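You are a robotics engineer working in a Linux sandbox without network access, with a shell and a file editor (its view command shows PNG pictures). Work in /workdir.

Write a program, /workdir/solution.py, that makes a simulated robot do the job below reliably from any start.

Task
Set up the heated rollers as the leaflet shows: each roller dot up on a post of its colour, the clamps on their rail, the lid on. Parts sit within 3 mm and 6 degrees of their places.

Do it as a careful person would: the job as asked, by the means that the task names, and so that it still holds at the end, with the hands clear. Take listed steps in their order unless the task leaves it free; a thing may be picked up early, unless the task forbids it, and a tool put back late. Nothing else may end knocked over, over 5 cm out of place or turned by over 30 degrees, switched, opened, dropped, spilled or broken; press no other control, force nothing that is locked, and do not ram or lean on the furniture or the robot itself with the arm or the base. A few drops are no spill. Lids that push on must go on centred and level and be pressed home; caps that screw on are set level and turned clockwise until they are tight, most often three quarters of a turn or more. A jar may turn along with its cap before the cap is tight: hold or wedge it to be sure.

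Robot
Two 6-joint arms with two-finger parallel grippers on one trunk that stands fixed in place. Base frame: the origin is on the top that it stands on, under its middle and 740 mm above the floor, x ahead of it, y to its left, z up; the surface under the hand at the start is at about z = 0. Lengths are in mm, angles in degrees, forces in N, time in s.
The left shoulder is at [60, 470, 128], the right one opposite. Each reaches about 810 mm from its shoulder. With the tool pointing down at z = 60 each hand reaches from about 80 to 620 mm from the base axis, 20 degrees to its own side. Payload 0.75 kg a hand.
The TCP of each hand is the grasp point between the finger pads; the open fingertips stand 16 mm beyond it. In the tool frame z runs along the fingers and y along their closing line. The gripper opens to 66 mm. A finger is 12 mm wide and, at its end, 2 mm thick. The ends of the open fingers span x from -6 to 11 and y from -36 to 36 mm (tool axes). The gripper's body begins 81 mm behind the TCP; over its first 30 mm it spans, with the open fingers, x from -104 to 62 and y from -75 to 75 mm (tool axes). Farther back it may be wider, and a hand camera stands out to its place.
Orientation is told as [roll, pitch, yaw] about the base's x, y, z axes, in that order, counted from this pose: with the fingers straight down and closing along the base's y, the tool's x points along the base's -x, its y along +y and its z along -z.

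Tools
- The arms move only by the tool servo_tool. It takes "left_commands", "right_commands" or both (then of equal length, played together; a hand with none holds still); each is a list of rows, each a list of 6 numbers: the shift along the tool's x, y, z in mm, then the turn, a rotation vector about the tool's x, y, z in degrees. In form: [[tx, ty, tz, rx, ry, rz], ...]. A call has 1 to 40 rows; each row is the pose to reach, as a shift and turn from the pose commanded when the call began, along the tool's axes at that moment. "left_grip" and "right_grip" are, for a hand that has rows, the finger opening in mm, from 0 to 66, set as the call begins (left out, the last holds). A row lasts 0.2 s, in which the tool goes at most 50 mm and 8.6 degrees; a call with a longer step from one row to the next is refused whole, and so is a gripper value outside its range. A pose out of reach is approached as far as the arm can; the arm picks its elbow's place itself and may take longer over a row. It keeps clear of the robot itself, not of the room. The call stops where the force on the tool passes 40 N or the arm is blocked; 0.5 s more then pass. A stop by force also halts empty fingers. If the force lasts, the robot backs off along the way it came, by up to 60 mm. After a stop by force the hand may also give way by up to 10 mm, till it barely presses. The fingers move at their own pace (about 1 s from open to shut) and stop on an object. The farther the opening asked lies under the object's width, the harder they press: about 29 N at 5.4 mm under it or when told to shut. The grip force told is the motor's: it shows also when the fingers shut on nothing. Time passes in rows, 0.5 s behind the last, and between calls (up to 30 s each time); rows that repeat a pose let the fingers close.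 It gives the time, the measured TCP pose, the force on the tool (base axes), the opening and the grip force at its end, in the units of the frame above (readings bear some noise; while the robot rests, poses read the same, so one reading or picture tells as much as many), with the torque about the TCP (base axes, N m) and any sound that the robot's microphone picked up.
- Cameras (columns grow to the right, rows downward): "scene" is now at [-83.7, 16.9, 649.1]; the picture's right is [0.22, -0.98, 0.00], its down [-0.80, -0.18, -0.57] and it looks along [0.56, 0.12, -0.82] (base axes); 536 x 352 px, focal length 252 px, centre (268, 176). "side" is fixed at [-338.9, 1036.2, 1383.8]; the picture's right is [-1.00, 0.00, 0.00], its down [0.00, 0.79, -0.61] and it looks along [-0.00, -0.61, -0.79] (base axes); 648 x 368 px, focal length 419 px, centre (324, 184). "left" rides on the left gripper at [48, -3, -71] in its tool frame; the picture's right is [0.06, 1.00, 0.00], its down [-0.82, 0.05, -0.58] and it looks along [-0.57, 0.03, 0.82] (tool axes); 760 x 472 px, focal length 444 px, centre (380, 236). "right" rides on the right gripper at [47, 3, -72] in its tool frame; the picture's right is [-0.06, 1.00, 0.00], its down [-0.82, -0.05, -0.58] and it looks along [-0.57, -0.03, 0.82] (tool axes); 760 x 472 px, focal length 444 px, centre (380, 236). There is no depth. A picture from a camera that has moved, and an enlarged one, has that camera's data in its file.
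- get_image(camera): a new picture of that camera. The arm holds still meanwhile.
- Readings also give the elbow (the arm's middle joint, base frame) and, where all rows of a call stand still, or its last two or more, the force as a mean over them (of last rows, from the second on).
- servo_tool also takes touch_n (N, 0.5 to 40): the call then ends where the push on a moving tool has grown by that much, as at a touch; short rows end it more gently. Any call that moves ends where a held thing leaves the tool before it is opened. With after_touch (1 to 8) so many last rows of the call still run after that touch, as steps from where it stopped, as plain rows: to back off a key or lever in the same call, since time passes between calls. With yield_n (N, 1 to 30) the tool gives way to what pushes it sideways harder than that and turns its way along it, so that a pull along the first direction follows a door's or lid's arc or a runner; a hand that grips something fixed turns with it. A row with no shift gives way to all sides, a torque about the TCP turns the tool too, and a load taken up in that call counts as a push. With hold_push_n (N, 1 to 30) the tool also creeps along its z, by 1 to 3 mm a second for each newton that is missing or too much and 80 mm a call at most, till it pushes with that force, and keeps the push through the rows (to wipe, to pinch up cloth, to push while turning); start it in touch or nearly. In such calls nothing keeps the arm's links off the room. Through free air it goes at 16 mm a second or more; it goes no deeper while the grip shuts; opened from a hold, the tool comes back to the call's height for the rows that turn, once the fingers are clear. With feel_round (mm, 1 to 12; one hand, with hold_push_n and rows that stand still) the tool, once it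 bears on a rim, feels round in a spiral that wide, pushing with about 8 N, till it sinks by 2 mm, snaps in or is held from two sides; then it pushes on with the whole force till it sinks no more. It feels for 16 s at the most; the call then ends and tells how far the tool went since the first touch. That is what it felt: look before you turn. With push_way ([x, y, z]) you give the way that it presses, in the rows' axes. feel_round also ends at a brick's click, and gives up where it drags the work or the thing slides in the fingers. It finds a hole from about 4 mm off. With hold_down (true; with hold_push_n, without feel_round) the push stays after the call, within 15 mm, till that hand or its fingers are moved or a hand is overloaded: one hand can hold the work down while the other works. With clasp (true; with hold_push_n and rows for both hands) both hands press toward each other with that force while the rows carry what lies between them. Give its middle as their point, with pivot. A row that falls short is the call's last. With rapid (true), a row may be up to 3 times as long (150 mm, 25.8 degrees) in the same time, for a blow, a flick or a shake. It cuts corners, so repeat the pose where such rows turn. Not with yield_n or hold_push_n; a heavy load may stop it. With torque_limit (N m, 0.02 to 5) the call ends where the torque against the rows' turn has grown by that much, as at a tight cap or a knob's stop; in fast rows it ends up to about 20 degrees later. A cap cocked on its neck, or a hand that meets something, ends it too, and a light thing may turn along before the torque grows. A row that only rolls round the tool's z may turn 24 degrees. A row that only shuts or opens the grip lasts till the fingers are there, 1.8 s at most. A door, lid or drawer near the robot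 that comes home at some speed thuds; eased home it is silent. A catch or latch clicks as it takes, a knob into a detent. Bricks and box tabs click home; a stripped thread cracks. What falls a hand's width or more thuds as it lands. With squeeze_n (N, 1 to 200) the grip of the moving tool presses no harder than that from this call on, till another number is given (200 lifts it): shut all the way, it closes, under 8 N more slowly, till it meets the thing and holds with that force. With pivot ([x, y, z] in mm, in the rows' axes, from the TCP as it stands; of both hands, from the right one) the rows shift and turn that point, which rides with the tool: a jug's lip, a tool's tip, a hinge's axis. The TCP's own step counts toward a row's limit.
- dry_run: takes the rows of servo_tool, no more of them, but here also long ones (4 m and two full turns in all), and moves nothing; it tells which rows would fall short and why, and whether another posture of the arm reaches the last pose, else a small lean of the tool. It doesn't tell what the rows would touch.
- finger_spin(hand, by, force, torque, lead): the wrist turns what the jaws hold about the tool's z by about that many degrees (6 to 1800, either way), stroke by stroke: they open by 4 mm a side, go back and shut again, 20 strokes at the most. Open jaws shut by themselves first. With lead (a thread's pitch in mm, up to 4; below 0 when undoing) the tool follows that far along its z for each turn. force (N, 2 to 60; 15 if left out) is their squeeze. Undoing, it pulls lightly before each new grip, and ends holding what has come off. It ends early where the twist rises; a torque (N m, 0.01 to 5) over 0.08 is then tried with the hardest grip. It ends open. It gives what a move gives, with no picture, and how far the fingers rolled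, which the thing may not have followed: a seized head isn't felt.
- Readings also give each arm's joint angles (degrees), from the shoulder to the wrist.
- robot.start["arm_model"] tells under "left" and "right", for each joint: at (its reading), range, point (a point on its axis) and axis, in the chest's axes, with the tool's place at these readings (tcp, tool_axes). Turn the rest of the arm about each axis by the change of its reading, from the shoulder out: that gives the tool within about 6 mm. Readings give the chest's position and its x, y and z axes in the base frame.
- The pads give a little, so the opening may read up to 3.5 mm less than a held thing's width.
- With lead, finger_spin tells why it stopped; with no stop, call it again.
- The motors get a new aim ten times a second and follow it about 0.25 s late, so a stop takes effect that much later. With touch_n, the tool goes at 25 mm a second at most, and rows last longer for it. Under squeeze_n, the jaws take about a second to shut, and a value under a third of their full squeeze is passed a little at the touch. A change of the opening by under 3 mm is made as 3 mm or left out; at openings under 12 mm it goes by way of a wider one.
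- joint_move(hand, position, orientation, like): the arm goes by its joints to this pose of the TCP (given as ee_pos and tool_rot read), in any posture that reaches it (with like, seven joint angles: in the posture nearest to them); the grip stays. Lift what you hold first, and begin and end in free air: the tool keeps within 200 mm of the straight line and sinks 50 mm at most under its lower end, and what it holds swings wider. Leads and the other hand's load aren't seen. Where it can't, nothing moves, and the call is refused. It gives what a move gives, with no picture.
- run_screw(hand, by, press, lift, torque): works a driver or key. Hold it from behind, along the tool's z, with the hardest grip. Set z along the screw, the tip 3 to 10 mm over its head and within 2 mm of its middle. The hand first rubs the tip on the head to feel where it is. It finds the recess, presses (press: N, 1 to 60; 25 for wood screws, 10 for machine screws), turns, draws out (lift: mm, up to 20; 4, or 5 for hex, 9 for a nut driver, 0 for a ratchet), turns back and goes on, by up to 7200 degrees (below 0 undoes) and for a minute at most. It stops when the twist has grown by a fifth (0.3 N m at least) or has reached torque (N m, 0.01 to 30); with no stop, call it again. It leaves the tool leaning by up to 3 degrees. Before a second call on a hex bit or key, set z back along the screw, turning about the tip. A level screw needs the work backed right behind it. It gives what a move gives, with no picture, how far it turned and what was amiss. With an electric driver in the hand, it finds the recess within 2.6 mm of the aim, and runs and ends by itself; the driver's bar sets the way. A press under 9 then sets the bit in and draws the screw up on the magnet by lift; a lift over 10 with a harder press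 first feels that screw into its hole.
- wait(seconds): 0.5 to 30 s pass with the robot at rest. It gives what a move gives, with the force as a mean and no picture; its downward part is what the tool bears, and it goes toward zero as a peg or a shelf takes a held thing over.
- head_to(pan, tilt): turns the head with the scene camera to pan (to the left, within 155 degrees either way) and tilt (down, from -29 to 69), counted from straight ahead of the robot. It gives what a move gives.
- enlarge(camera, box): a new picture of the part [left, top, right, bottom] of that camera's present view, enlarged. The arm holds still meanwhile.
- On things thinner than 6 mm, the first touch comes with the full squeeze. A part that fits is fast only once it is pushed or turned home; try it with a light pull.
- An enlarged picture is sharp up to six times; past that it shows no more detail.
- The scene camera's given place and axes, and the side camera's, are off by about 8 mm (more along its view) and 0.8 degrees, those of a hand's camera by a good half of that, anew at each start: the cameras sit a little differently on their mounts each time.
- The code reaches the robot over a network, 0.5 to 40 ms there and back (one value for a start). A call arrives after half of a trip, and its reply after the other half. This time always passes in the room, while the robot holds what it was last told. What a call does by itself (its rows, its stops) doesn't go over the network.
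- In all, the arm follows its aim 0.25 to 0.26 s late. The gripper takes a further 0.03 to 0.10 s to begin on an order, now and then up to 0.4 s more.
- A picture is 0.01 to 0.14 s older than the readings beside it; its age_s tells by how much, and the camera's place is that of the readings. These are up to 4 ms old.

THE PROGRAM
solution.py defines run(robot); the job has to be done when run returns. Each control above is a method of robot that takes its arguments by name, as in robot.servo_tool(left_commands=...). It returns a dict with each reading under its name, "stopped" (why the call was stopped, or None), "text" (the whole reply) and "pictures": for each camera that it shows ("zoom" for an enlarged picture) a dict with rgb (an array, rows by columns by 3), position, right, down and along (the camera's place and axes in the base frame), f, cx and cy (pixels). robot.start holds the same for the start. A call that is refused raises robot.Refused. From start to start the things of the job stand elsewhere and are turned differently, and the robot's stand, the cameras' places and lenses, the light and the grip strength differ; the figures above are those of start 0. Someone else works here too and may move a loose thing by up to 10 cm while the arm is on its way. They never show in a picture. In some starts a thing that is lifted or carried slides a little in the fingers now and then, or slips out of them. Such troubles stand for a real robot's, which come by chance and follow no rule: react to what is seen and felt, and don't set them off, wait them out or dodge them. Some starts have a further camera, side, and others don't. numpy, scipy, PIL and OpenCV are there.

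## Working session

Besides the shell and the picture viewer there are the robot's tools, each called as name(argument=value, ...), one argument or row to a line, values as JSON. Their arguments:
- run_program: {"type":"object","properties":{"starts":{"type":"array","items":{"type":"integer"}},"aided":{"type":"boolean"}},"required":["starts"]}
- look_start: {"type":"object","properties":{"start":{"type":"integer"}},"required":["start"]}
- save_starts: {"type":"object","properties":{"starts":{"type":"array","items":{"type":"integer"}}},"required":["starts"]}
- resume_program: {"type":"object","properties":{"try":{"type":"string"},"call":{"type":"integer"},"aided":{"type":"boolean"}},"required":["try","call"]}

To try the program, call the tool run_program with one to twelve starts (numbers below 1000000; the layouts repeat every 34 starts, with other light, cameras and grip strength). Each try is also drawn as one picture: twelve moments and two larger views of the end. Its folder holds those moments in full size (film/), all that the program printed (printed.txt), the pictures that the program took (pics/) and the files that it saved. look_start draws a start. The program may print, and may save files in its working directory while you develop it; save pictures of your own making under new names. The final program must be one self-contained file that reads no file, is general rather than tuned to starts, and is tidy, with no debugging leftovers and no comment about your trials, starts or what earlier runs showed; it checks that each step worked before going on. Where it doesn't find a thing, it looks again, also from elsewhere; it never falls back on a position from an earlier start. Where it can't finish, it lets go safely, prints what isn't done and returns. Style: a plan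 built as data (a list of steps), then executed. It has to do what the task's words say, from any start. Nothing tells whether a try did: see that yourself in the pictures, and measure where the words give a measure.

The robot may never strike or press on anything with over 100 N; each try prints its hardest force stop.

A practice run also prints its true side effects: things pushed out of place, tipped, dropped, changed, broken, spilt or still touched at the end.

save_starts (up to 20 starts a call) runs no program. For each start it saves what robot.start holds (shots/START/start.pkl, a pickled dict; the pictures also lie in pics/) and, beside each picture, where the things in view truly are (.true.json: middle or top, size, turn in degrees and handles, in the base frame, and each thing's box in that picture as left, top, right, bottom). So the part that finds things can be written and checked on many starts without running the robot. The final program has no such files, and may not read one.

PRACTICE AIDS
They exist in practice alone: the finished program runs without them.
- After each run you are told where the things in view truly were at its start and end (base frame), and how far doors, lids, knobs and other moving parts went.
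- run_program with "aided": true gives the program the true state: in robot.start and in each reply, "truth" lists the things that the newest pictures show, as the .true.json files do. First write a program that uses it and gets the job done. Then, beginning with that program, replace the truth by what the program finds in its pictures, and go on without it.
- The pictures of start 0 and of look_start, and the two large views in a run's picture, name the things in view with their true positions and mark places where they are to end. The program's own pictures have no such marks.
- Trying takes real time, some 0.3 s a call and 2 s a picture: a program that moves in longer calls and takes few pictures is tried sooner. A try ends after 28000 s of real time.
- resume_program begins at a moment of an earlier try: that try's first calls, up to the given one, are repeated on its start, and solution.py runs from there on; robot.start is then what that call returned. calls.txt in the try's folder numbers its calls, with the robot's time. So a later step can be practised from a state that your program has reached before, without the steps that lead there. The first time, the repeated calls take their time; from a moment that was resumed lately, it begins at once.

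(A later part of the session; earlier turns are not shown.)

```bash
cd /workdir && cat src/40_world.py src/50_plan.py
```

```text
# ---------------------------------------------------------------- what stands where

WORK_AREA = corners((50, 510), (-460, 290), (0, 70))
HEATER_SHAPE = [corners(*[(-half, half) for half in HEATER_HALF], (0, DECK_Z))]
BOXES = {'clamp': [(12.5, (14.5, 13, 12.5)), (32, (1.5, 10, 6))],
         'lid': [(LID_HEIGHT / 2, (*LID_HALF, LID_HEIGHT / 2)), (BAR_Z - 8, (*BAR_HALF[:2], 14))]}


@dataclass(eq=False)
class Thing:
    """A part at the pose T, or in its place on the heater.  sure is False while a roller's ends may be mixed up."""
    kind: str
    T: np.ndarray
    place: tuple = None
    sure: bool = True


class World:
    """What is known of the heater and the parts.

    The belief holds the errors of the arms and cameras, the heater's pose and the dot of each standing roller,
    which is counted in the heater's frame once the roller is in its place.
    """

    def __init__(self, robot):
        self.robot, self.belief = robot, Belief()
        self.arms = [Arm(robot, name, self.belief) for name in ('right', 'left')]
        self.belief.put('scene', np.zeros(6), SCENE_SIGMA)
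        self.things, self.spots, self.refuted, self.leaflet_x = [], [], [], 500.

    def heater(self, values=None):
        x, y, yaw = (values or self.belief)['heater']
        return flat(x, y, yaw * DEG)

    def seat(self, place):
        kind, x, y = place
        return self.heater() @ flat(x, y, 0, LEDGE_Z if kind == 'lid' else DECK_Z)

    def filled(self, place):
        return any(thing.place == place for thing in self.things)

    def loose(self, kind):
        """The loose things of a kind; if any are astray on the heater, only those, as they may be in the way."""
        things = [thing for thing in self.things if thing.kind == kind and not thing.place]
        return [thing for thing in things if self.floor(thing.T[:3, 3]) > FLOOR_Z] or things

    def where(self, thing):
        if thing in self.belief:
            return pose(self.landmark(thing) - ROLLER_HEIGHT * UP)
        return self.seat(thing.place) if thing.place else thing.T

    def floor(self, point):
        """The height of what lies under a point."""
        return DECK_Z if (np.abs(apply(inv(self.heater()), point)[:2]) < HEATER_HALF).all() else FLOOR_Z

    def add(self, kind, T, place=None, sure=True):
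        thing = Thing(kind, T, place, sure)
        self.things.append(thing)
        if kind in ROLLER_RADIUS and place:
            self.belief.put(thing, (*place[1:], DECK_Z + ROLLER_HEIGHT), (1.5, 1.5, 0.3))
        elif kind in ROLLER_RADIUS and sure and T[2, 2] > 0.98:
            self.belief.put(thing, apply(T, ROLLER_HEIGHT * UP), (20, 20, 2.5))
        return thing

    def remove(self, thing):
        self.things.remove(thing)
        self.belief.drop(thing)

    # Landmarks are the rings of the free posts and the dots of the standing rollers.

    def landmarks(self, on_heater):
        dots = [thing for thing in self.things if thing in self.belief and bool(thing.place) == on_heater]
        return dots + [post for post in POSTS if on_heater and not self.filled(post)]

    def landmark(self, owner, values=None):
        if owner in POSTS:
            return apply(self.heater(values), (*owner[1:], DECK_Z))
        dot = (values or self.belief)[owner]
        return apply(self.heater(values), dot) if owner.place else dot

    def points(self, on_heater):
        return np.array([self.landmark(owner) for owner in self.landmarks(on_heater)]).reshape(-1, 3)

    def match(self, view, marks, on_heater, gate):
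        """The marks that belong to known landmarks, by their owners."""
        owners = self.landmarks(on_heater)
        if not owners or not marks:
            return {}
        points = np.array([self.landmark(owner) for owner in owners])
        seen = np.array([[complex(*view.on_level(mark.pixel, point[2])[:2]) for point in points] for mark in marks])
        alike = np.array([[mark.colour == owner[0] and mark.ring if owner in POSTS else
                           mark.colour == owner.kind and 0.7 < mark.radius / view.scale(point) / DOT_RADIUS < 1.4
                           for owner, point in zip(owners, points)] for mark in marks])
        pairs = match_points(seen, points[:, 0] + 1j * points[:, 1], alike, gate, max(4., gate / 5))
        return {owners[j]: marks[i] for i, j in pairs}

    def register(self, view, sensor, camera, found):
        """Correct the belief and the view's camera by the marks found; camera gives its pose for the sensor's errors."""
        self.belief.put('jitter', np.zeros(6), np.multiply(JITTER_SIGMA, 0.2 if sensor == 'scene' else 1))
        if found:
            pixels = np.array([mark.pixel for mark in found.values()])

            def misses(values):
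                points = [self.landmark(owner, values) for owner in found]
                return (view.project(points, nudge(camera(values[sensor]), values['jitter'])) - pixels) / 0.4

            names = [sensor, 'jitter', 'heater'] + [owner for owner in found if owner not in POSTS]
            self.belief.mean, self.belief.cov = self.belief.solve(names, misses)
        view.camera = nudge(camera(self.belief[sensor]), self.belief['jitter'])

    def view(self, arm):
        picture = arm.picture()
        view = View(picture, arm.camera(self.belief[arm.name]), arm.gain)
        view.black_out(arm.lens.silhouette([finger_shape(arm.opening, side) for side in (1, -1)], np.eye(4), 22) > 0)
        return view

    def look(self, arm):
        """A picture by an arm's camera, and the landmarks that it shows."""
        view = self.view(arm)
        marks = find_rings(view, self.belief['heater'], 170) + find_dots(view)
        gate = max(11., 50. / (1 + len(arm.views)))
        found = self.match(view, marks, True, gate)
        strays = [mark for mark in marks if mark.ring and all(mark is not other for other in found.values())]
        drift = np.median([np.linalg.norm(view.on_level(mark.pixel, point[2]) - point)
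                           for owner, mark in found.items() for point in [self.landmark(owner)]] or [0])
        if len(found) < max(1 + (drift > 3.5), 3 * len(strays)):
            found = {}
        elif len(arm.views) >= CALIBRATION_VIEWS and drift > 3.5:
            self.belief.loosen('heater', (4, 4, 2))
        found.update(self.match(view, marks, False, gate))
        self.register(view, arm.name, arm.camera, found)
        if len(found) >= 4:
            arm.views.append(arm.tool())
        return view, found, marks

    def find_heater(self, view, marks):
        """Put the heater where its posts best explain the rings and dots."""
        marks = [mark for mark in marks if mark.colour]
        seen = np.array([complex(*view.on_level(mark.pixel, DECK_Z + ROLLER_HEIGHT * (not mark.ring))[:2])
                         for mark in marks])
        posts = np.array([complex(x, y) for _, x, y in POSTS])
        alike = np.array([[mark.colour == post[0] for post in POSTS] for mark in marks])
        best, best_score = None, 0
        for (i, j), (k, m) in itertools.combinations(np.argwhere(alike), 2):
            if abs(posts[j] - posts[m]) > 75 and abs(abs((seen[i] - seen[k]) / (posts[j] - posts[m])) - 1) < 0.05:
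                spin = (seen[i] - seen[k]) / (posts[j] - posts[m])
                centre = seen[i] - spin * posts[j]
                gap = np.where(alike, np.abs(seen[:, None] - centre - spin * posts), np.inf).min(0)
                score = np.maximum(1 - (gap / 5) ** 2, 0).sum()
                if score > best_score:
                    best, best_score = np.array([centre.real, centre.imag, np.angle(spin) / DEG]), score
        if best_score < 6:
            raise Trouble('the heater is not to be seen')
        if 'heater' not in self.belief or (np.abs(wrap(best - self.belief['heater'], 360)) > (2.5, 2.5, 1)).any():
            self.belief.put('heater', best, (30, 30, 5))

    def add_standing(self, view, marks):
        """Add the standing rollers whose dots are not yet accounted for."""
        for mark in marks:
            known = [self.landmark(thing) for thing in self.things if thing in self.belief]
            if mark.ring or not mark.colour or any(np.linalg.norm(view.on_level(mark.pixel, dot[2]) - dot) < 9 for dot in known):
                continue
            high = view.on_level(mark.pixel, DECK_Z + ROLLER_HEIGHT)
            posts = [post for post in POSTS if post[0] == mark.colour and not self.filled(post)
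                     and np.linalg.norm((high - self.seat(post)[:3, 3])[:2]) < 4]
            top = (DECK_Z if posts else self.floor(high)) + ROLLER_HEIGHT
            if stands_at(view, mark, top):
                self.add(mark.colour, pose(view.on_level(mark.pixel, top) - ROLLER_HEIGHT * UP), *posts)

    def shapes(self, without=None):
        return ([(SHAPES[thing.kind], self.where(thing)) for thing in self.things if thing is not without]
                + [(SHAPES[arm.held.kind], arm.tool() @ inv(arm.held.grasp.G)) for arm in self.arms if arm.held])

    def missing(self, kind):
        held = [arm.held.kind for arm in self.arms if arm.held]
        return [place[0] for place in PLACES].count(kind) - (held + [thing.kind for thing in self.things]).count(kind)

    def add_by_colour(self, view, kind):
        """Add the things of a kind that are still missing where patches of its colour have their shape."""
        if self.missing(kind) <= 0:
            return
        others = self.shapes() + [(HEATER_SHAPE, self.heater())] * (kind == 'lid')
        patches = view.mask(kind)
        for shape, T in others:
            patches &= 1 - view.silhouette(shape, T, 3)
        count, _, stats, centres = cv2.connectedComponentsWithStats(cv2.morphologyEx(patches, cv2.MORPH_OPEN, np.ones((3, 3))))
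        candidates = []
        for i in range(1, count):
            point = view.on_level(centres[i], FLOOR_Z + 20)
            large = stats[i, cv2.CC_STAT_AREA] / view.scale(point) ** 2 > (8000 if kind == 'lid' else 150)
            if large and -20 < point[0] < 560 and abs(point[1]) < 650:
                floor = 0. if kind == 'lid' else self.floor(view.on_level(centres[i], DECK_Z + 15))
                T, fit = recognise(view, kind, view.on_level(centres[i], floor + 20), floor, others)
                middle = apply(T, MIDDLES[kind])
                doubts = sum(np.linalg.norm(middle - spot) < 15 for spot in self.refuted)
                candidates.append((fit - 0.15 * doubts, T, middle))
        added = []
        for fit, T, middle in sorted(candidates, key=lambda candidate: -candidate[0]):
            if fit > 0.3 and self.missing(kind) > 0 and all(np.linalg.norm(middle - other) > 20 for other in added):
                if kind == 'lid':
                    T, _ = fit_shape([view.crop(middle, 220, 260)], kind, T, pose(middle), (6, 6, 0.5, 0.2, 0.2, 4), (6, 3))
                self.add(kind, T, sure=kind not in ROLLER_RADIUS)
                added.append(middle)

    def refine(self, thing, view):
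        """Measure a loose thing anew in a close view."""
        kind, middle = thing.kind, apply(thing.T, MIDDLES[thing.kind])
        if kind == 'lid':
            T, agree = fit_shape([view], kind, thing.T, pose(middle), (6, 6, 1, 0.3, 0.3, 4), (24, 12, 6, 3))
        else:
            others, floor = self.shapes(thing), self.floor(middle)
            guess, _ = recognise(view, kind, middle, floor, others)
            if kind in ROLLER_RADIUS and guess[:3, 2] @ thing.T[:3, 2] < 0:
                guess = guess @ END_OVER_END
            sigma = (8, 8, 8, 12, 12, 12) if floor > FLOOR_Z else (4, 4, 3 if kind == 'clamp' else 0.6, 5, 5, 10)
            T, agree = max((fit_shape([view], kind, start, pose(apply(start, MIDDLES[kind])), sigma, (10, 6, 3))
                            for start in (guess, thing.T)), key=lambda fit: fit[1])
            if cover(view, kind, T, others) < 0.6:
                agree = 0
        if agree < 30:
            self.refuted.append(middle)
            raise Trouble(f'a {kind} part is not where it was')
        if kind in ROLLER_RADIUS:
            thing.sure &= T[:3, 2] @ thing.T[:3, 2] > 0.8
        thing.T = T

    def sits_in(self, place, view):
        """Whether a close view shows a clamp in that place."""
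        kind, seat = place[0], self.seat(place)
        T, agree = fit_shape([view], kind, seat, seat, (2, 2, 0.2, 0.3, 0.3, 3), (6, 3))
        off = inv(seat) @ T
        return (agree >= 35 and cover(view, kind, T) > 0.55
                and np.linalg.norm(off[:3, 3]) < 2.8 and np.linalg.norm(turn_of(off)) < 5 * DEG)

    def find_spots(self, view):
        """Bare spots of the table, where a part can be set down to be taken anew."""
        heater = view.silhouette(HEATER_SHAPE, self.heater())
        self.spots = []
        for spot in corners(np.arange(110, 440, 25), np.arange(-300, 160, 25), [0]):
            pixels = view.project(spot + np.array([circle(radius) for radius in range(2, 32, 2)]))
            rgb = cv2.blur(view.sample(pixels), (3, 3))
            yellow = np.subtract(*chroma(rgb))
            if (view.shows(pixels).all() and not heater[tuple(pixels.astype(int).T[::-1])].any()
                    and 0.16 < yellow.min() and yellow.max() < 0.5 and rgb.sum(-1).min() > 0.7 * rgb.sum(-1).max()):
                self.spots.append(spot)

    def scene(self, area, pan=0, tilt=56):
        """A sharp view of an area by the scene camera, and that camera's pose as a function of its errors."""
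        self.robot.head_to(pan=pan, tilt=tilt)
        picture = scene_picture(self.robot, area)

        def camera(errors):
            return camera_pose(picture) @ nudge(np.eye(4), errors)

        return View(picture, camera(self.belief['scene']), white_balance(picture)), camera

    def take_stock(self, view, marks):
        self.add_standing(view, marks)
        for kind in (*ROLLER_RADIUS, 'clamp', 'lid'):
            self.add_by_colour(view, kind)

    def survey(self):
        """Find the heater and all loose things anew with the scene camera."""
        view, camera = self.scene(WORK_AREA)
        marks = find_rings(view, (290, 40), 300) + find_dots(view)
        for thing in [thing for thing in self.things if not thing.place]:
            self.remove(thing)
        self.find_heater(view, marks)
        self.register(view, 'scene', camera, self.match(view, marks, True, 15))
        self.take_stock(view, marks)
        self.register(view, 'scene', camera, self.match(view, marks, False, 5))
        self.find_spots(view)
        self.leaflet_x = max(self.leaflet_x, apply(self.heater(), HEATER_SHAPE[0])[:, 0].max() + 20)

    def solids(self, without=None):
        """All that a hand keeps clear of."""
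        solids = [(pose((300, 0, -100)), (900, 900, 100), 0),
                  (pose((self.leaflet_x, -30, 0), ry(17 * DEG)) @ pose((50, 0, 100)), (50, 280, 200), 0),
                  column(np.eye(4), 48, 0, 700), column(np.eye(4), 66, 0, 50)]
        solids += [column(flat(*arm.chain.shoulder[:2], 0), radius, 0, high) for arm in self.arms
< truncated lines 283-308 >
...),
                   (0, 0, -150, 42), (0, 0, -200, 52)], float)

# Ways round obstacles, the cheapest first: cost, how far up and ahead, and the share of the way spent getting there.
DETOURS = sorted((up / 40 + abs(ahead) / 30 + wait, up, ahead, wait)
                 for up in (0, 25, 50, 90, 140) for ahead in (-120, -80, -40, 0, 40, 80) for wait in (0, 0.15))


@dataclass
class Grasp:
    """A way to hold a thing: the tool's pose in the thing's frame, the width between the pads, and a rating."""
    G: np.ndarray
    width: float
    cost: float = 0.
    gap: float = GAP

    def least_opening(self):
        return max(self.width - 6, 1)

    def wide_opening(self):
        return self.width + 2 * self.gap


@dataclass
class Held:
    """A part in a hand, which took it with the tool at origin; tries counts the attempts to put it somewhere."""
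    kind: str
    grasp: Grasp
    origin: np.ndarray
    tries: int = 0


def grasps(kind):
    def grasp(height, yaw, lean, width, cost=0., pad=10., frame=np.eye(4)):
        return Grasp(frame @ tool_pose(height * UP, yaw * DEG, lean * DEG) @ pose((-2.8, 0, -pad)), width,
                     cost + (lean / 35) ** 2, 2 * GAP if kind == 'lid' else GAP)

    if kind == 'lid':
        return [grasp(BAR_Z, 0, lean, 2 * BAR_HALF[1], pad=7.) for lean in range(-25, 56, 5)]
    if kind == 'clamp':
        return ([grasp(29 + 5 * abs(np.sin(lean * DEG)), 90, lean, 3., pad=16.5) for lean in range(-50, 51, 10)]
                + [grasp(20, 0, 0, 26., 4., frame=pose(MIDDLES[kind], ry(roll * DEG)) @ pose(-MIDDLES[kind]))
                   for roll in (-65, -50, 50, 65)])
    width = 2 * ROLLER_RADIUS[kind]
    return ([grasp(ROLLER_HEIGHT - depth, 0, lean, width, (depth - 13) / 10, frame=end)
             for end in (np.eye(4), END_OVER_END) for depth in (13, 26)
             for lean in (-60, -45, -30, -15, 0, 10, 20, 30, 40, 50, 60, 70)]
            + [grasp(ROLLER_HEIGHT - 16, 0, lean, width, pad - 12, pad) for lean in (-60, -45) for pad in (15, 18, 21)])


def lift(kind, poses):
    """The shift by which a part at these poses is raised to be carried; the wide lid goes over all else."""
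    return np.where(kind == 'lid', CLEAR_Z - poses[..., 2, 3:], LIFT) * UP


def alike_turns(kind):
    """The turns that leave a thing as it was."""
    return pose(R=rz(np.arange(0, 360, 15 if kind in ROLLER_RADIUS else 180) * DEG))


def hand_balls(opening):
    fingers = np.concatenate([finger_shape(opening, side) for side in (1, -1)])
    return np.r_[np.c_[fingers, np.zeros(len(fingers))], BODY]


def load_points(held):
    """Points all over a held thing, in the tool frame."""
    box = np.concatenate(SHAPES[held.kind])
    low, high = box.min(0), box.max(0)
    points = corners(*[np.linspace(a, b, int((b - a) / 22) + 2) for a, b in zip(low[:2], high[:2])], (0, high[2] / 2))
    return apply(inv(held.grasp.G), points)


def clearance(tools, balls, solids):
    """For each tool pose, the least distance from the balls that ride on the tool to the solids."""
    points = apply(tools, balls[:, :3]).astype(np.float32)
    least = np.full(len(tools), 60.)
    reach = np.linalg.norm(balls[:, :3], axis=1).max() + 60
    for T, half, radius in solids:
        back = inv(T).astype(np.float32)
        near = np.flatnonzero((np.abs(apply(back, tools[:, :3, 3])) < np.add(half, reach)).all(1))
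        out = np.abs(points[near] @ back[:3, :3].T + back[:3, 3]) - np.float32([half[0] - radius, half[1] - radius, half[2]])
        side = np.hypot(np.maximum(out[..., 0], 0), np.maximum(out[..., 1], 0)) - radius
        side += np.minimum(np.maximum(out[..., 0], out[..., 1]), 0)
        gap = np.hypot(np.maximum(side, 0), np.maximum(out[..., 2], 0)) + np.minimum(np.maximum(side, out[..., 2]), 0)
        least[near] = np.minimum(least[near], (gap - balls[:, 3]).min(1, initial=60))
    return least


def strain(arm, tools):
    """How awkward these tool poses are for an arm; infinite where it can't take them."""
    q = arm.joints(tools) / DEG
    waist, lift, fold, roll, pitch, spin = np.moveaxis(q, -1, 0)
    margin = np.minimum(q - arm.limits[:, 0] / DEG, arm.limits[:, 1] / DEG - q).min(-1)
    elbow_out = arm.side * UPPER_ARM * np.sin(lift * DEG) * np.sin(waist * DEG)
    possible = (margin > 4) & (fold > 32) & (pitch > 14) & (elbow_out < 70) & (np.abs(roll) < 120) & (np.abs(waist) < 125)
    cost = ((np.maximum(55 - fold, 0) / 20) ** 2 + (np.maximum(14 - margin, 0) / 10) ** 2
            + (np.maximum(30 - pitch, 0) / 15) ** 2 + (roll / 70) ** 2 + (spin / 130) ** 2)
    return np.where(possible, cost, np.inf)


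def crowding(cost, tools, balls, solids, wanted, least):
    """The cost of tool poses, raised where their clearance is under the wanted one, infinite under the least."""
    possible = np.isfinite(cost)
    room = clearance(tools[possible], balls, solids)
    cost = cost.copy()
    cost[possible] += np.where(room < least, np.inf, 5 * (np.maximum(wanted - room, 0) / (wanted - least)) ** 2)
    return cost


def resemble(tools, tool):
    return ((np.linalg.norm(tools[..., :3, 3] - tool[:3, 3], axis=-1) < 25)
            & ((tools[..., :3, :3] * tool[:3, :3]).sum((-1, -2)) > 1 + 2 * np.cos(24 * DEG)))


class Planner:
    """Chooses which hand takes which part how, by way of the table where no one grasp suits both ends."""

    def __init__(self, world):
        self.world, self.failures = world, []

    def holds(self, arm, kind, poses, grasp, solids, looks=()):
        """For things at these poses, the least cost of a grasp and the tool's pose for it."""
        tools = poses[:, None] @ alike_turns(kind) @ grasp.G
        roll = np.arcsin(np.abs(tools[..., 2, 1]).clip(0, 1)) / DEG
        steep = (tools[..., 2, 2] < -0.3) & (roll < 32)
        cost = np.full(tools.shape[:2], np.inf)
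        if steep.any():
            raised = shifted(tools, lift(kind, poses)[:, None])
            cost[steep] = (strain(arm, tools[steep]) + strain(arm, raised[steep]) / 3
                           + (roll[steep] / 10) ** 2 + 4 * (1 + tools[steep][:, 2, 2]))
            seated = poses[:, 2, 3, None] > DECK_Z - 1
            cost += seated * (np.maximum(angle_between(tools[..., :3, 2], -UP) - 25, 0) / 7) ** 2
            for failed in self.failures:
                cost += 3 * resemble(tools, failed)
            if looks:
                cost += 3 * len(looks) * ~(resemble(tools, looks[-1][1]) & (arm is looks[-1][0]))
            balls = hand_balls(grasp.wide_opening())
            cost = crowding(cost, tools, balls, solids, 7., -1.5)
            near = np.linalg.norm(tools[..., :2, 3] - arm.chain.shoulder[:2], axis=-1) < 240
            cost[near] = crowding(cost[near], arm.chain.forward(arm.joints(tools[near])), balls, arm.keep_out, 5., 0.5)
        return cost.min(1), tools[np.arange(len(poses)), cost.argmin(1)]

    def stops(self, kind, solids):
        """Poses on bare spots of the table that are clear of everything, spread out."""
        spots = np.array(self.world.spots).reshape(-1, 3)
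        spots = spots[clearance(pose(spots + 55 * UP), np.array([[0, 0, 0, 0], [0, 0, -5., 0]]), solids) > 44]
        chosen = []
        for spot in sorted(spots, key=lambda spot: abs(spot[1]) + abs(spot[0] - 200) / 3):
            if len(chosen) < 12 and all(np.linalg.norm(spot - other) > 45 for other in chosen):
                chosen.append(spot)
        upright, other = rests(kind)[:2]
        turns = [pose(R=rz(yaw * DEG)) for yaw in range(0, 360, 30)]
        ways = [upright] + [T @ other for T in turns] if kind in ROLLER_RADIUS else [T @ upright for T in turns[:6]]
        return np.array([shifted(T, spot) for spot in chosen for T in ways]).reshape(-1, 4, 4)

    def routes(self, place, solids, relays):
        """Where a part may be put next, and the cost that remains from each of those poses to the place."""
        kind = place[0]
        goals = self.world.seat(place)[None]
        if not relays or kind == 'lid':
            return goals, np.zeros(1), self.table(kind, goals, solids)
        goals = np.r_[goals, self.stops(kind, solids)]
        table = self.table(kind, goals, solids)
        remaining = np.r_[0, np.full(len(goals) - 1, np.inf)]
        for _ in range(3):
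            onward = (table + remaining).min(1, keepdims=True)
            remaining[1:] = (table + onward).min(0)[1:] + RELAY_COST + 3 * (goals[1:, 2, 2] < 0.9)
        return goals, remaining, table

    def ways(self, kind):
        return [(arm, grasp) for arm in self.world.arms for grasp in grasps(kind)]

    def table(self, kind, poses, solids):
        return np.array([self.holds(arm, kind, poses, grasp, solids)[0] + grasp.cost / 2 for arm, grasp in self.ways(kind)])

    def choose_pick(self, place, things, looks=()):
        """The thing, arm, grasp and tool pose with which the way to the place begins.

        looks are the (arm, tool pose) for which the thing has been looked at; ways unlike the last cost more.
        """
        kind = place[0]
        ways = self.ways(kind)
        starts, tools = np.zeros((len(things), len(ways))), {}
        for i, thing in enumerate(things):
            solids = self.world.solids(thing)
            for k, (arm, grasp) in enumerate(ways):
                (cost,), (tools[i, k],) = self.holds(arm, kind, self.world.where(thing)[None], grasp, solids, looks)
                starts[i, k] = cost + grasp.cost / 2
        for relays in (False, True):
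            _, remaining, table = self.routes(place, self.world.solids(things[0] if len(things) == 1 else None), relays)
            total = starts + (table + remaining).min(1)
            if total.min() < RELAY_COST + 3:
                break
        if not np.isfinite(total.min()):
            raise Trouble(f'no way is free from a {kind} part to its place')
        i, k = np.unravel_index(total.argmin(), total.shape)
        return things[i], *ways[k], tools[i, k]

    def choose_put(self, arm, place):
        """The pose to which the held part goes next, whether that is its place, and the tool's pose there."""
        solids = self.world.solids()
        for relays in (False, True):
            goals, remaining, _ = self.routes(place, solids, relays)
            cost, tools = self.holds(arm, place[0], goals, arm.held.grasp, solids)
            total = cost + remaining
            if total.min() < RELAY_COST + 2:
                break
        if not np.isfinite(total.min()):
            raise Trouble(f'no way is free for the {place[0]} part in the hand')
        return total.argmin() == 0, tools[total.argmin()]

    def balls(self, arm, opening=None):
        balls = hand_balls(arm.opening if opening is None else opening)
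        return np.r_[balls, np.pad(load_points(arm.held), ((0, 0), (0, 1)))] if arm.held else balls

    def sight(self, arm, tools, points, opening=None):
        """For each tool pose, how many of the points its camera would show."""
        fingers = [finger_shape(arm.opening if opening is None else opening, side) for side in (1, -1)]
        hidden = arm.lens.silhouette(fingers, np.eye(4), 12)
        if arm.held:
            hidden |= arm.lens.silhouette(SHAPES[arm.held.kind], inv(arm.held.grasp.G), 12)
        pixels = arm.lens.project(apply(inv(tools), points))
        column, row = np.moveaxis(np.clip(pixels, 0, arm.lens.size - 1).astype(int), -1, 0)
        return (arm.lens.shows(pixels, 42) & (hidden[row, column] == 0)).sum(-1)

    def viewpoint(self, arm, tool, points, needed, opening=None):
        """A pose near a working pose that shows so many of the points."""
        offsets = corners((-70, -35, 0, 25, 50, 80, 115), (-35, 0, 35), (50, 65, 80, 100, 125, 150))
        toward_camera = unit(np.cross(tool[:3, 1], -UP))
        tools = shifted(tool, offsets @ np.array([toward_camera, np.cross(UP, toward_camera), UP]))
        cost = (strain(arm, tools) + np.linalg.norm(offsets * (1.2, 2, 1), axis=1) / 40
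                + 12 * (1 - np.minimum(self.sight(arm, tools, points, opening) / needed, 1)) ** 1.5)
        balls, solids = self.balls(arm, opening), self.world.solids()
        cost = crowding(cost, tools, balls, solids, 22., 8.)
        if not np.isfinite(cost.min()):
            raise Trouble('there is no room to look at the work')
        return tools[cost.argmin()]

    def vantage(self, arm, point, distances, rating):
        """A pose from which the camera looks at a point; rating adds its own cost to each candidate."""
        yaw, lean, distance = corners(np.arange(0, 360, 15) * DEG, np.arange(-30, 61, 10) * DEG, distances).T
        tools = tool_pose(np.zeros((len(yaw), 3)), yaw, lean)
        ahead = arm.mount[:3, 3] + distance[:, None] * [-np.sin(18 * DEG), 0, np.cos(18 * DEG)]
        tools = shifted(tools, point - (tools[:, :3, :3] @ ahead[..., None])[..., 0])
        cost = crowding(strain(arm, tools) + rating(tools), tools, self.balls(arm), self.world.solids(), 55., 35.)
        if not np.isfinite(cost.min()):
            raise Trouble('there is no room to look from')
        return tools[cost.argmin()]

    def path(self, arm, goal):
        """A joint path to a tool pose, bent as far as needed to keep clear; the lid stays level."""
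        part = np.linspace(0, 1, 41)[:, None]
        swell = np.minimum(np.minimum(part, 1 - part) / 0.2, 1)
        balls, solids = self.balls(arm), self.world.solids()
        with_lid = arm.held and arm.held.kind == 'lid'
        start, end = arm.q, arm.joints(goal)
        best, best_cost = None, 25. if with_lid else np.inf
        for cost, up, ahead, wait in DETOURS:
            if cost > best_cost:
                break
            path = start + np.clip((part - wait) / (1 - 2 * wait), 0, 1) * (end - start)
            tools = shifted(arm.tool(path), swell * (ahead, 0, up))
            if with_lid:
                R = arm.held.grasp.G[:3, :3]
                tools[:, :3, :3] = rz(heading(tools[:, :3, :3] @ R[0])) @ R
                tools[:, 2, 3] = goal[2, 3] + up * swell[:, 0]
                path[1:] = arm.joints(tools[1:])
            else:
                path[:, :3] = arm.joints(tools)[:, :3]
            tools = arm.tool(path)
            room = clearance(tools, balls, solids)
            from_ends = np.linalg.norm(tools[:, None, :3, 3] - tools[[0, -1], :3, 3], axis=-1)
            wanted = np.minimum((room[[0, -1]] - 2 + from_ends / 6).min(1), 28)
            elbow_out = arm.side * UPPER_ARM * np.sin(path[:, 1]) * np.sin(path[:, 0])
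            past_limits = np.maximum(arm.limits[:, 0] - path, path - arm.limits[:, 1]).max() / DEG + 2
            cost += sum(max(excess, 0) for excess in ((wanted - room).max(), elbow_out.max() - 80,
                                                      20 * past_limits, 20 * (24 - path[:, 2].min() / DEG)))
            if cost < best_cost:
                best, best_cost = path, cost
        if best is None:
            raise Trouble('no way is free for the lid')
        return best
```

```bash
cd /workdir && cat src/60_job.py
```

```text
# ---------------------------------------------------------------- the job

# How far over its place a part first meets what takes it.
ENTRY = {'clamp': RAIL_Z - DECK_Z, **{kind: POST_Z - DECK_Z for kind in ROLLER_RADIUS}}

# Points of each kind of thing that a view has to show for a good measure.
OUTPOSTS = {'clamp': corners((-15, 15), (-13, 13), (0, 30)),
            'lid': corners((-143, 143), (-73, 73), (LID_HEIGHT,)),
            **{kind: corners((-r, r), (-r, r), (0, ROLLER_HEIGHT)) for kind, r in ROLLER_RADIUS.items()}}

# How a part may have moved between the pads, the likeliest first: a swing in degrees and a slide downward.
SLIPS = ((0, 0), (12, 0), (-12, 0), (0, 7), (24, 0), (-24, 0), (0, 14), (38, 0), (-38, 0))

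# Where a part that is stopped at its entry is tried next, as shifts away from the camera and across.
RETRIES = ((0, 0), (0, 0), (2, 0), (-2, 0), (0, 2), (0, -2))

# The lid's way into its seat: one corner dips beside the deck, the end wall and then the long wall slide up
# against the deck, and the far walls come down.  Rows are x, y, z in the seat's frame, then roll and pitch.
LID_WAY = np.array([(5, 5, 22, -2.3, 1.1), (5, 5, 6.5, -2.3, 1.1), (-4, 5, 6, -2.3, 1.1), (-2, 5, 2.5, -2.6, 0),
                    (-1, -4, 2.5, -2.6, 0), (0, -2, -2.5, 0, 0)])

TRIES = 7


class Job:
    def __init__(self, robot):
        self.world = World(robot)
        self.planner = Planner(self.world)

    def travel(self, arm, goal):
        """Take a hand to a pose through free air, with the other hand out of the way."""
        for other in self.world.arms:
            if other is not arm:
                self.park(other)
        arm.follow(self.planner.path(arm, goal), 0.7 if arm.held else 1.)

    def park(self, arm):
        goal = tool_pose((320, arm.side * 460, 280), 0)
        if np.linalg.norm(arm.miss(goal)) > 45:
            arm.follow(self.planner.path(arm, goal), 0.7 if arm.held else 1.)

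    def hover(self, arm, tool, height):
        """Bring a hand that is nearby down from above to that height over a pose."""
        path = self.planner.path(arm, shifted(tool, np.clip(arm.miss(tool)[2], max(height, 50), LIFT) * UP))
        arm.glide(*arm.tool(path[4::4]), shifted(tool, height * UP))

    def survey(self):
        for arm in self.world.arms:
            self.park(arm)
        self.world.survey()

    def calibrate(self, arm):
        """Learn an arm's errors from unlike views of the heater and, if they are on its side, the loose rollers."""
        world = self.world

        def look_at(points):
            def rating(tools):
                likeness = sum(np.exp(-(np.linalg.norm(turn_of(inv(view) @ tools), axis=1) / DEG / 35) ** 2)
                               for view in arm.views + tried)
                return 3 * likeness - 0.5 * np.minimum(self.planner.sight(arm, tools, points), 11)

            tried.append(self.planner.vantage(arm, points.mean(0), (200, 240, 280), rating))
            self.travel(arm, tried[-1])
            world.look(arm)

        tried = []
        while len(arm.views) < CALIBRATION_VIEWS:
            if len(tried) > len(arm.views) + 2:
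                raise Trouble(f'the {arm.name} camera does not make out the heater')
            look_at(world.points(True))
        loose = world.points(False)
        if tried and len(loose) >= 4 and arm.side * loose[:, 1].mean() > 0:
            look_at(loose)

    def look_from(self, point, distances, rating):
        """Look at a point with the nearer hand's camera, from the pose that rates best."""
        arm = min(self.world.arms, key=lambda arm: np.linalg.norm(point - arm.chain.shoulder))
        self.calibrate(arm)
        self.travel(arm, self.planner.vantage(arm, point, distances, partial(rating, arm)))
        return self.world.look(arm)

    def search(self, kind):
        """Look for a part that the survey doesn't show: to the sides, then down on the heater and round it."""
        world = self.world

        def from_above(arm, tools):
            return angle_between(tools[:, :3, :3] @ arm.mount[:3, 2], -UP) / 8

        for side in (-1, 1):
            view, _ = world.scene(corners((0, 540), (side * 150, side * 650), (0,)), side * 45)
            world.take_stock(view, find_dots(view))
            if world.loose(kind):
                return
        for x, y in ((0, 0), (0, 110), (0, -110), (170, 0), (-170, 0)):
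            view, _, marks = self.look_from(apply(world.heater(), (x, y, 40)), (240, 280, 320), from_above)
            world.take_stock(view, marks)
            if world.missing(kind) <= 0:
                return
        raise Trouble(f'no loose {kind} part is to be seen')

    def inspect(self, thing):
        """Look at an end of a roller that doesn't stand dot up, to tell which end has the dot."""
        world = self.world
        middle, axis = apply(thing.T, MIDDLES[thing.kind]), thing.T[:3, 2]

        def rating(arm, tools):
            slant = angle_between(axis, apply(tools, arm.mount[:3, 3]) - middle)
            return (np.maximum(np.minimum(slant, 180 - slant) - 40, 0) / 8) ** 2

        view, _, _ = self.look_from(middle, (160, 200), rating)
        world.refine(thing, view)
        if thing.T[:3, 2] @ (view.camera[:3, 3] - middle) < 0:
            thing.T = thing.T @ END_OVER_END
        dot = view.project(apply(thing.T, ROLLER_HEIGHT * UP))
        if not any(np.linalg.norm(mark.pixel - dot) < 5 * view.scale(middle) for mark in find_dots(view)):
            thing.T = thing.T @ END_OVER_END
        thing.sure = True

    def show(self, arm, thing, tool, opening):
        """Go to where the hand's camera shows a thing whole, as near to a working pose as may be."""
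        dotted = thing in self.world.belief
        points = apply(self.world.where(thing), circle(6, ROLLER_HEIGHT, 4) if dotted else OUTPOSTS[thing.kind])

        def hidden(tools):
            return 1 - self.planner.sight(arm, tools, points, opening) / len(points)

        def rating(tools):
            return 30 * hidden(tools) + np.linalg.norm(turn_of(inv(tool) @ tools), axis=1) / DEG / 25

        goal = self.planner.viewpoint(arm, tool, points, len(points), opening)
        if hidden(goal[None])[0] > 0.2:
            goal = self.planner.vantage(arm, points.mean(0), (290, 330, 370) if thing.kind == 'lid' else (170, 210), rating)
        self.travel(arm, goal)
        arm.open(opening)

    def approach(self, arm, thing, grasp, tool):
        """Go to where the hand's camera shows a loose thing, and measure it there."""
        world = self.world
        self.calibrate(arm)
        self.show(arm, thing, tool, grasp.wide_opening())
        dotted = thing in world.belief
        if dotted:
            world.belief.loosen(thing, (3, 3, 0))
        view, found, marks = world.look(arm)
        if not dotted:
            thing.place = next((bay for bay in BAYS if thing.kind == 'clamp' and not world.filled(bay)
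                                and np.linalg.norm((world.seat(bay) - thing.T)[:3, 3]) < 20
                                and world.sits_in(bay, view)), None)
            if not thing.place:
                world.refine(thing, view)
        elif thing not in found:
            world.remove(thing)
        world.add_standing(view, marks)
        if thing not in world.things and world.missing(thing.kind) > 0:
            raise Trouble(f'a {thing.kind} roller is not where it was')

    def pick(self, place):
        """Choose a part for that place, and look at it until the view suits the grasp; then take it."""
        world, kind = self.world, place[0]
        thing, looks = None, []
        for _ in range(6):
            if world.filled(place):
                return
            things = world.loose(kind)
            if thing in things:
                things = [thing]
            else:
                things, looks = [thing for thing in things if thing.sure] or things[:1], []
            if not things:
                self.search(kind)
            elif not things[0].sure:
                thing = things[0]
                self.inspect(thing)
            else:
                thing, arm, grasp, tool = self.planner.choose_pick(place, things, looks)
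                if looks and looks[-1][0] is arm and resemble(tool, looks[-1][1]):
                    return self.take(arm, thing, grasp, tool)
                self.approach(arm, thing, grasp, tool)
                looks.append((arm, tool))
        raise Trouble(f'the views of a {kind} part disagree')

    def take(self, arm, thing, grasp, tool):
        world, kind = self.world, thing.kind
        self.planner.failures.append(tool)
        arm.open(grasp.wide_opening())
        height = 28 if kind in ROLLER_RADIUS else 18
        self.hover(arm, tool, height)
        arm.settle(shifted(tool, height * UP), 2, 8)
        if cover(world.view(arm), kind, world.where(thing), world.shapes(thing)) < 0.5:
            raise Trouble(f'a {kind} part has gone from before the fingers')
        arm.glide(tool, pace=0.3, bold=0.75, free=False)
        arm.settle(tool, 2, 1.5 if kind == 'clamp' else 2.5, tries=2)
        if np.abs(arm.miss(tool)).max() > 6:
            raise Trouble(f'the fingers do not get down round a {kind} part')
        arm.grip(0)
        if not grasp.least_opening() < arm.opening < grasp.width + 3:
            raise Trouble(f'the fingers have not shut on a {kind} part')
        off = inv(tool) @ arm.tool()
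        G = grasp.G @ pose(off[:3, 3] * (1, 0, 1), ry(turn_of(off)[1]))
        arm.held = Held(kind, replace(grasp, G=G), arm.tool())
        world.remove(thing)
        arm.glide(shifted(arm.tool(), lift(kind, arm.tool() @ inv(G))))
        self.planner.failures.pop()

    def measure_held(self, arm):
        """Measure how the part sits in the fingers; tell how many of the heater's landmarks showed beside it."""
        world, kind, grasp = self.world, arm.held.kind, arm.held.grasp
        view, found, _ = world.look(arm)
        tool = view.camera @ inv(arm.camera(world.belief[arm.name])) @ arm.tool()
        across = unit(tool[:3, 1] * (1, 1, 0))
        frame = pose(apply(tool, 10 * UP), np.c_[np.cross(across, UP), across, UP])
        T = tool @ inv(grasp.G)
        fits = []
        for swing, slide in SLIPS:
            start = frame @ pose(-slide * UP, ry(swing * DEG)) @ inv(frame) @ T
            fits.append(fit_shape([view], kind, start, frame, (4, 1.5, 5, 1, 6, 1), (20, 10, 5, 3)))
            T_seen, agree = max(fits, key=lambda fit: fit[1])
            if agree >= 40 and cover(view, kind, T_seen) > 0.6:
                grasp.G = inv(T_seen) @ tool
                return len(set(found) & set(world.landmarks(True)))
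        raise Trouble(f'the {kind} part is not seen in the hand')

    def put(self, arm, place):
        """Put the held part in its place, or on the table on its way there."""
        world, kind = self.world, arm.held.kind
        home, tool = self.planner.choose_put(arm, place)
        goal = tool @ inv(arm.held.grasp.G)
        local = inv(world.heater()) @ goal
        self.travel(arm, self.planner.viewpoint(arm, tool, world.points(True), 5 if home else np.inf))
        if not self.measure_held(arm) and home and arm.held.tries == 1:
            raise Trouble('the heater does not show where it was')
        self.planner.failures.append(tool)
        if home:
            goal = self.insert(arm, local)
        else:
            self.set_down(arm, goal)
        self.let_go(arm)
        thing = world.add(kind, goal, place if home else None)
        arm.glide(shifted(arm.tool(), 50 * UP))
        if home:
            self.show(arm, thing, tool, arm.opening)
            self.confirm(arm, thing)
        self.planner.failures.pop()

    def measure_lid(self, arm):
        """See with the scene camera where along its bar the lid hangs in the fingers."""
        grasp = arm.held.grasp
        T = arm.tool() @ inv(grasp.G)
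        view = self.world.scene(apply(T, OUTPOSTS['lid']))[0].crop(apply(T, MIDDLES['lid']), 230, 320)
        view.black_out(True)
        bar = T @ pose(BAR_Z * UP)
        seen, agree = fit_shape([view], 'lid', T, bar, (15, 2, 2, 0.1, 3, 0.5), (24, 12, 6, 3))
        slide = apply(inv(T) @ seen, BAR_Z * UP)[0]
        if agree < 30 or abs(slide) > 15:
            raise Trouble('the lid does not hang as it should')
        if abs(slide) > 4:
            grasp.G = pose((-slide, 0, 0)) @ grasp.G

    def put_lid(self, arm, place):
        """Put the lid on; if a gap shows under it, take it up again."""
        world, held = self.world, arm.held
        self.measure_lid(arm)
        _, tool = self.planner.choose_put(arm, place)
        self.planner.failures.append(tool)
        self.travel(arm, shifted(tool, lift('lid', world.seat(place))))
        self.work_lid_home(arm, world.seat(place), tool)
        self.let_go(arm)
        thing, tool = world.add('lid', world.seat(place), place), arm.tool()
        arm.glide(shifted(tool, 50 * UP))
        if any(self.lid_gapes(arm, axis) for axis in (0, 1)):
            thing.place = None
            self.take(arm, thing, held.grasp, tool)
            arm.held.origin = held.origin
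            raise Trouble('the lid does not sit on the heater')

    def work_lid_home(self, arm, seat, tool):
        """Lower the lid over the rollers and feel it into its seat, by one end or else by the other."""
        for end in (1, -1):
            way = [seat @ nudge(np.eye(4), np.r_[row * (end, 1, 1, 1, end), 0]) @ inv(seat) @ tool for row in LID_WAY]
            for height in (55, 30, 0) if end == 1 else (0,):
                arm.glide(shifted(way[0], height * UP))
                if arm.miss(way[0])[2] > height + 9:
                    raise Trouble('the lid does not go over the rollers')
            arm.settle(way[0], 1.5, 4)
            arm.glide(*way[1:], pace=0.1, bold=0.75, free=False)
            if arm.miss(tool)[2] > 2:
                arm.lower(arm.miss(tool)[2] + 1)
            arm.relax()
            if arm.miss(tool)[2] < 3.5:
                return
        if arm.miss(tool)[2] > 6:
            raise Trouble('the lid does not go down into its seat')

    def lid_gapes(self, arm, axis):
        """Look at the heater's near end or side: where the lid isn't down, the deck shows under its rim."""
        heater = self.world.heater()
        outward = np.sign(apply(inv(heater), arm.chain.shoulder)[axis]) * np.eye(3)[axis]
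        along = np.linspace(-0.9, 0.9, 30)[:, None] * np.eye(3)[1 - axis] * HEATER_HALF[1 - axis]
        joint = apply(heater, outward * (HEATER_HALF[axis] - 2) + along + LEDGE_Z * UP)

        def rating(tools):
            slant = angle_between(apply(tools, arm.mount[:3, 3]) - joint.mean(0), heater[:3, :3] @ outward + 0.8 * UP)
            return (slant / 12) ** 2 - self.planner.sight(arm, tools, joint) / 3

        self.travel(arm, self.planner.vantage(arm, joint.mean(0), (170, 210, 250), rating))
        return gapes(self.world.view(arm), joint)

    def put_back(self, arm):
        """Set the held part down where it was taken."""
        goal = arm.held.origin @ inv(arm.held.grasp.G)
        self.travel(arm, shifted(arm.held.origin, lift(arm.held.kind, goal)))
        self.hover(arm, arm.held.origin, 16)
        self.sink(arm, goal, 0)
        self.let_go(arm)
        arm.glide(shifted(arm.tool(), LIFT * UP))

    def let_go(self, arm):
        grasp, arm.held = arm.held.grasp, None
        arm.grip(grasp.wide_opening())

    def sink(self, arm, goal, height):
        """Lower the held part to that height over a pose, as far as it goes; tell how much is left."""
        return_to = inv(arm.held.grasp.G)[:3, 3]
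        arm.lower(arm.miss(goal @ arm.held.grasp.G, return_to)[2] - height)
        return arm.miss(goal @ arm.held.grasp.G, return_to)[2] - height

    def touch_down(self, arm, goal):
        for _ in range(3):
            left = self.sink(arm, goal, -0.5)
            if left < 3:
                return
        if left > 6:
            raise Trouble(f'the {arm.held.kind} part does not go down')

    def set_down(self, arm, goal):
        self.hover(arm, goal @ arm.held.grasp.G, 16)
        self.touch_down(arm, goal)

    def insert(self, arm, local):
        """Lower the held part into its place, given in the heater's frame, and give that place in the base frame."""
        world, entry = self.world, ENTRY[arm.held.kind]
        for ahead, aside in RETRIES:
            self.hover(arm, world.heater() @ local @ arm.held.grasp.G, entry + 13)
            self.measure_held(arm)
            goal = world.heater() @ local
            tool = goal @ arm.held.grasp.G
            if angle_between(tool[:3, 2], arm.tool()[:3, 2]) > 12:
                raise Trouble(f'the {arm.held.kind} part has turned in the fingers')
            across = unit(tool[:3, 1] * (1, 1, 0))
            tool = shifted(tool, ahead * np.cross(across, UP) + aside * across)
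            foot = inv(arm.held.grasp.G)[:3, 3]
            arm.settle(shifted(tool, (entry + 10) * UP), 0.9, 5, foot, 4)
            depth = max(entry - 16, 0)
            arm.glide(shifted(tool, depth * UP), pace=0.3, bold=0.75, free=False)
            left = arm.miss(tool, foot)[2] - depth
            if left < (entry - depth) / 2 + 0.5:
                if depth + left > 2.5:
                    self.touch_down(arm, goal)
                return goal
            arm.glide(shifted(arm.tool(), 12 * UP), free=False)
        raise Trouble(f'the {arm.held.kind} part does not go in')

    def confirm(self, arm, thing):
        """See that a part which has been let go sits in its place; if not, it counts as loose again."""
        world = self.world
        view, found, _ = world.look(arm)
        if thing.kind not in ROLLER_RADIUS:
            if not world.sits_in(thing.place, view):
                thing.place = None
        elif thing not in found or np.linalg.norm((world.where(thing) - world.seat(thing.place))[:3, 3]) > 3:
            world.remove(thing)
            raise Trouble(f'a {thing.kind} roller does not sit on its post')

    def back_off(self, patience):
        """Lift the hands clear; put back the lid, or any part that has had that many tries."""
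        for arm in self.world.arms:
            if arm.shut and not arm.held:
                arm.grip(arm.opening + 2 * GAP)
            lowest = apply(arm.tool(), self.planner.balls(arm)[:, :3])[:, 2].min()
            if lowest < CLEAR_Z - 10:
                arm.glide(shifted(arm.tool(), min(CLEAR_Z - lowest, 100) * UP), free=False)
            if arm.held and (arm.held.tries >= patience or arm.held.kind == 'lid'):
                self.put_back(arm)

    def attempt(self, action):
        """Do something, backing off, looking anew and trying again after any trouble; tell whether it worked."""
        for again in range(TRIES):
            try:
                if again:
                    self.back_off(2)
                    self.survey()
                action()
                return True
            except (Trouble, ValueError, cv2.error) as trouble:
                print(f'Trouble: {trouble}')
        return False

    def fill(self, place):
        """Bring a part to a place, setting it down on the way as often as that takes."""
        for _ in range(8):
            if self.world.filled(place):
                return
            holder = next((arm for arm in self.world.arms if arm.held), None)
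            if holder:
                holder.held.tries += 1
                (self.put_lid if place[0] == 'lid' else self.put)(holder, place)
            else:
                self.pick(place)
        raise Trouble(f'a {place[0]} part gets no nearer to its place')

    def withdraw(self):
        """Leave the hands empty and clear of the work."""
        for _ in range(TRIES):
            try:
                self.back_off(0)
                for arm in self.world.arms:
                    self.park(arm)
                return
            except Trouble as trouble:
                print(f'Trouble: {trouble}')


PLAN = ([('survey',)] + [('fill', post) for post in POSTS]
        + [('survey',)] + [('fill', bay) for bay in BAYS]
        + [('survey',), ('fill', PLACES[-1])])


def run(robot):
    job = Job(robot)
    for name, *arguments in PLAN:
        if not job.attempt(partial(getattr(job, name), *arguments)):
            break
    job.withdraw()
    undone = [place[0] for place in PLACES if not job.world.filled(place)]
    print(f'Not in place: {", ".join(undone)}.' if undone else 'The rollers, the clamps and the lid are in place.')
```

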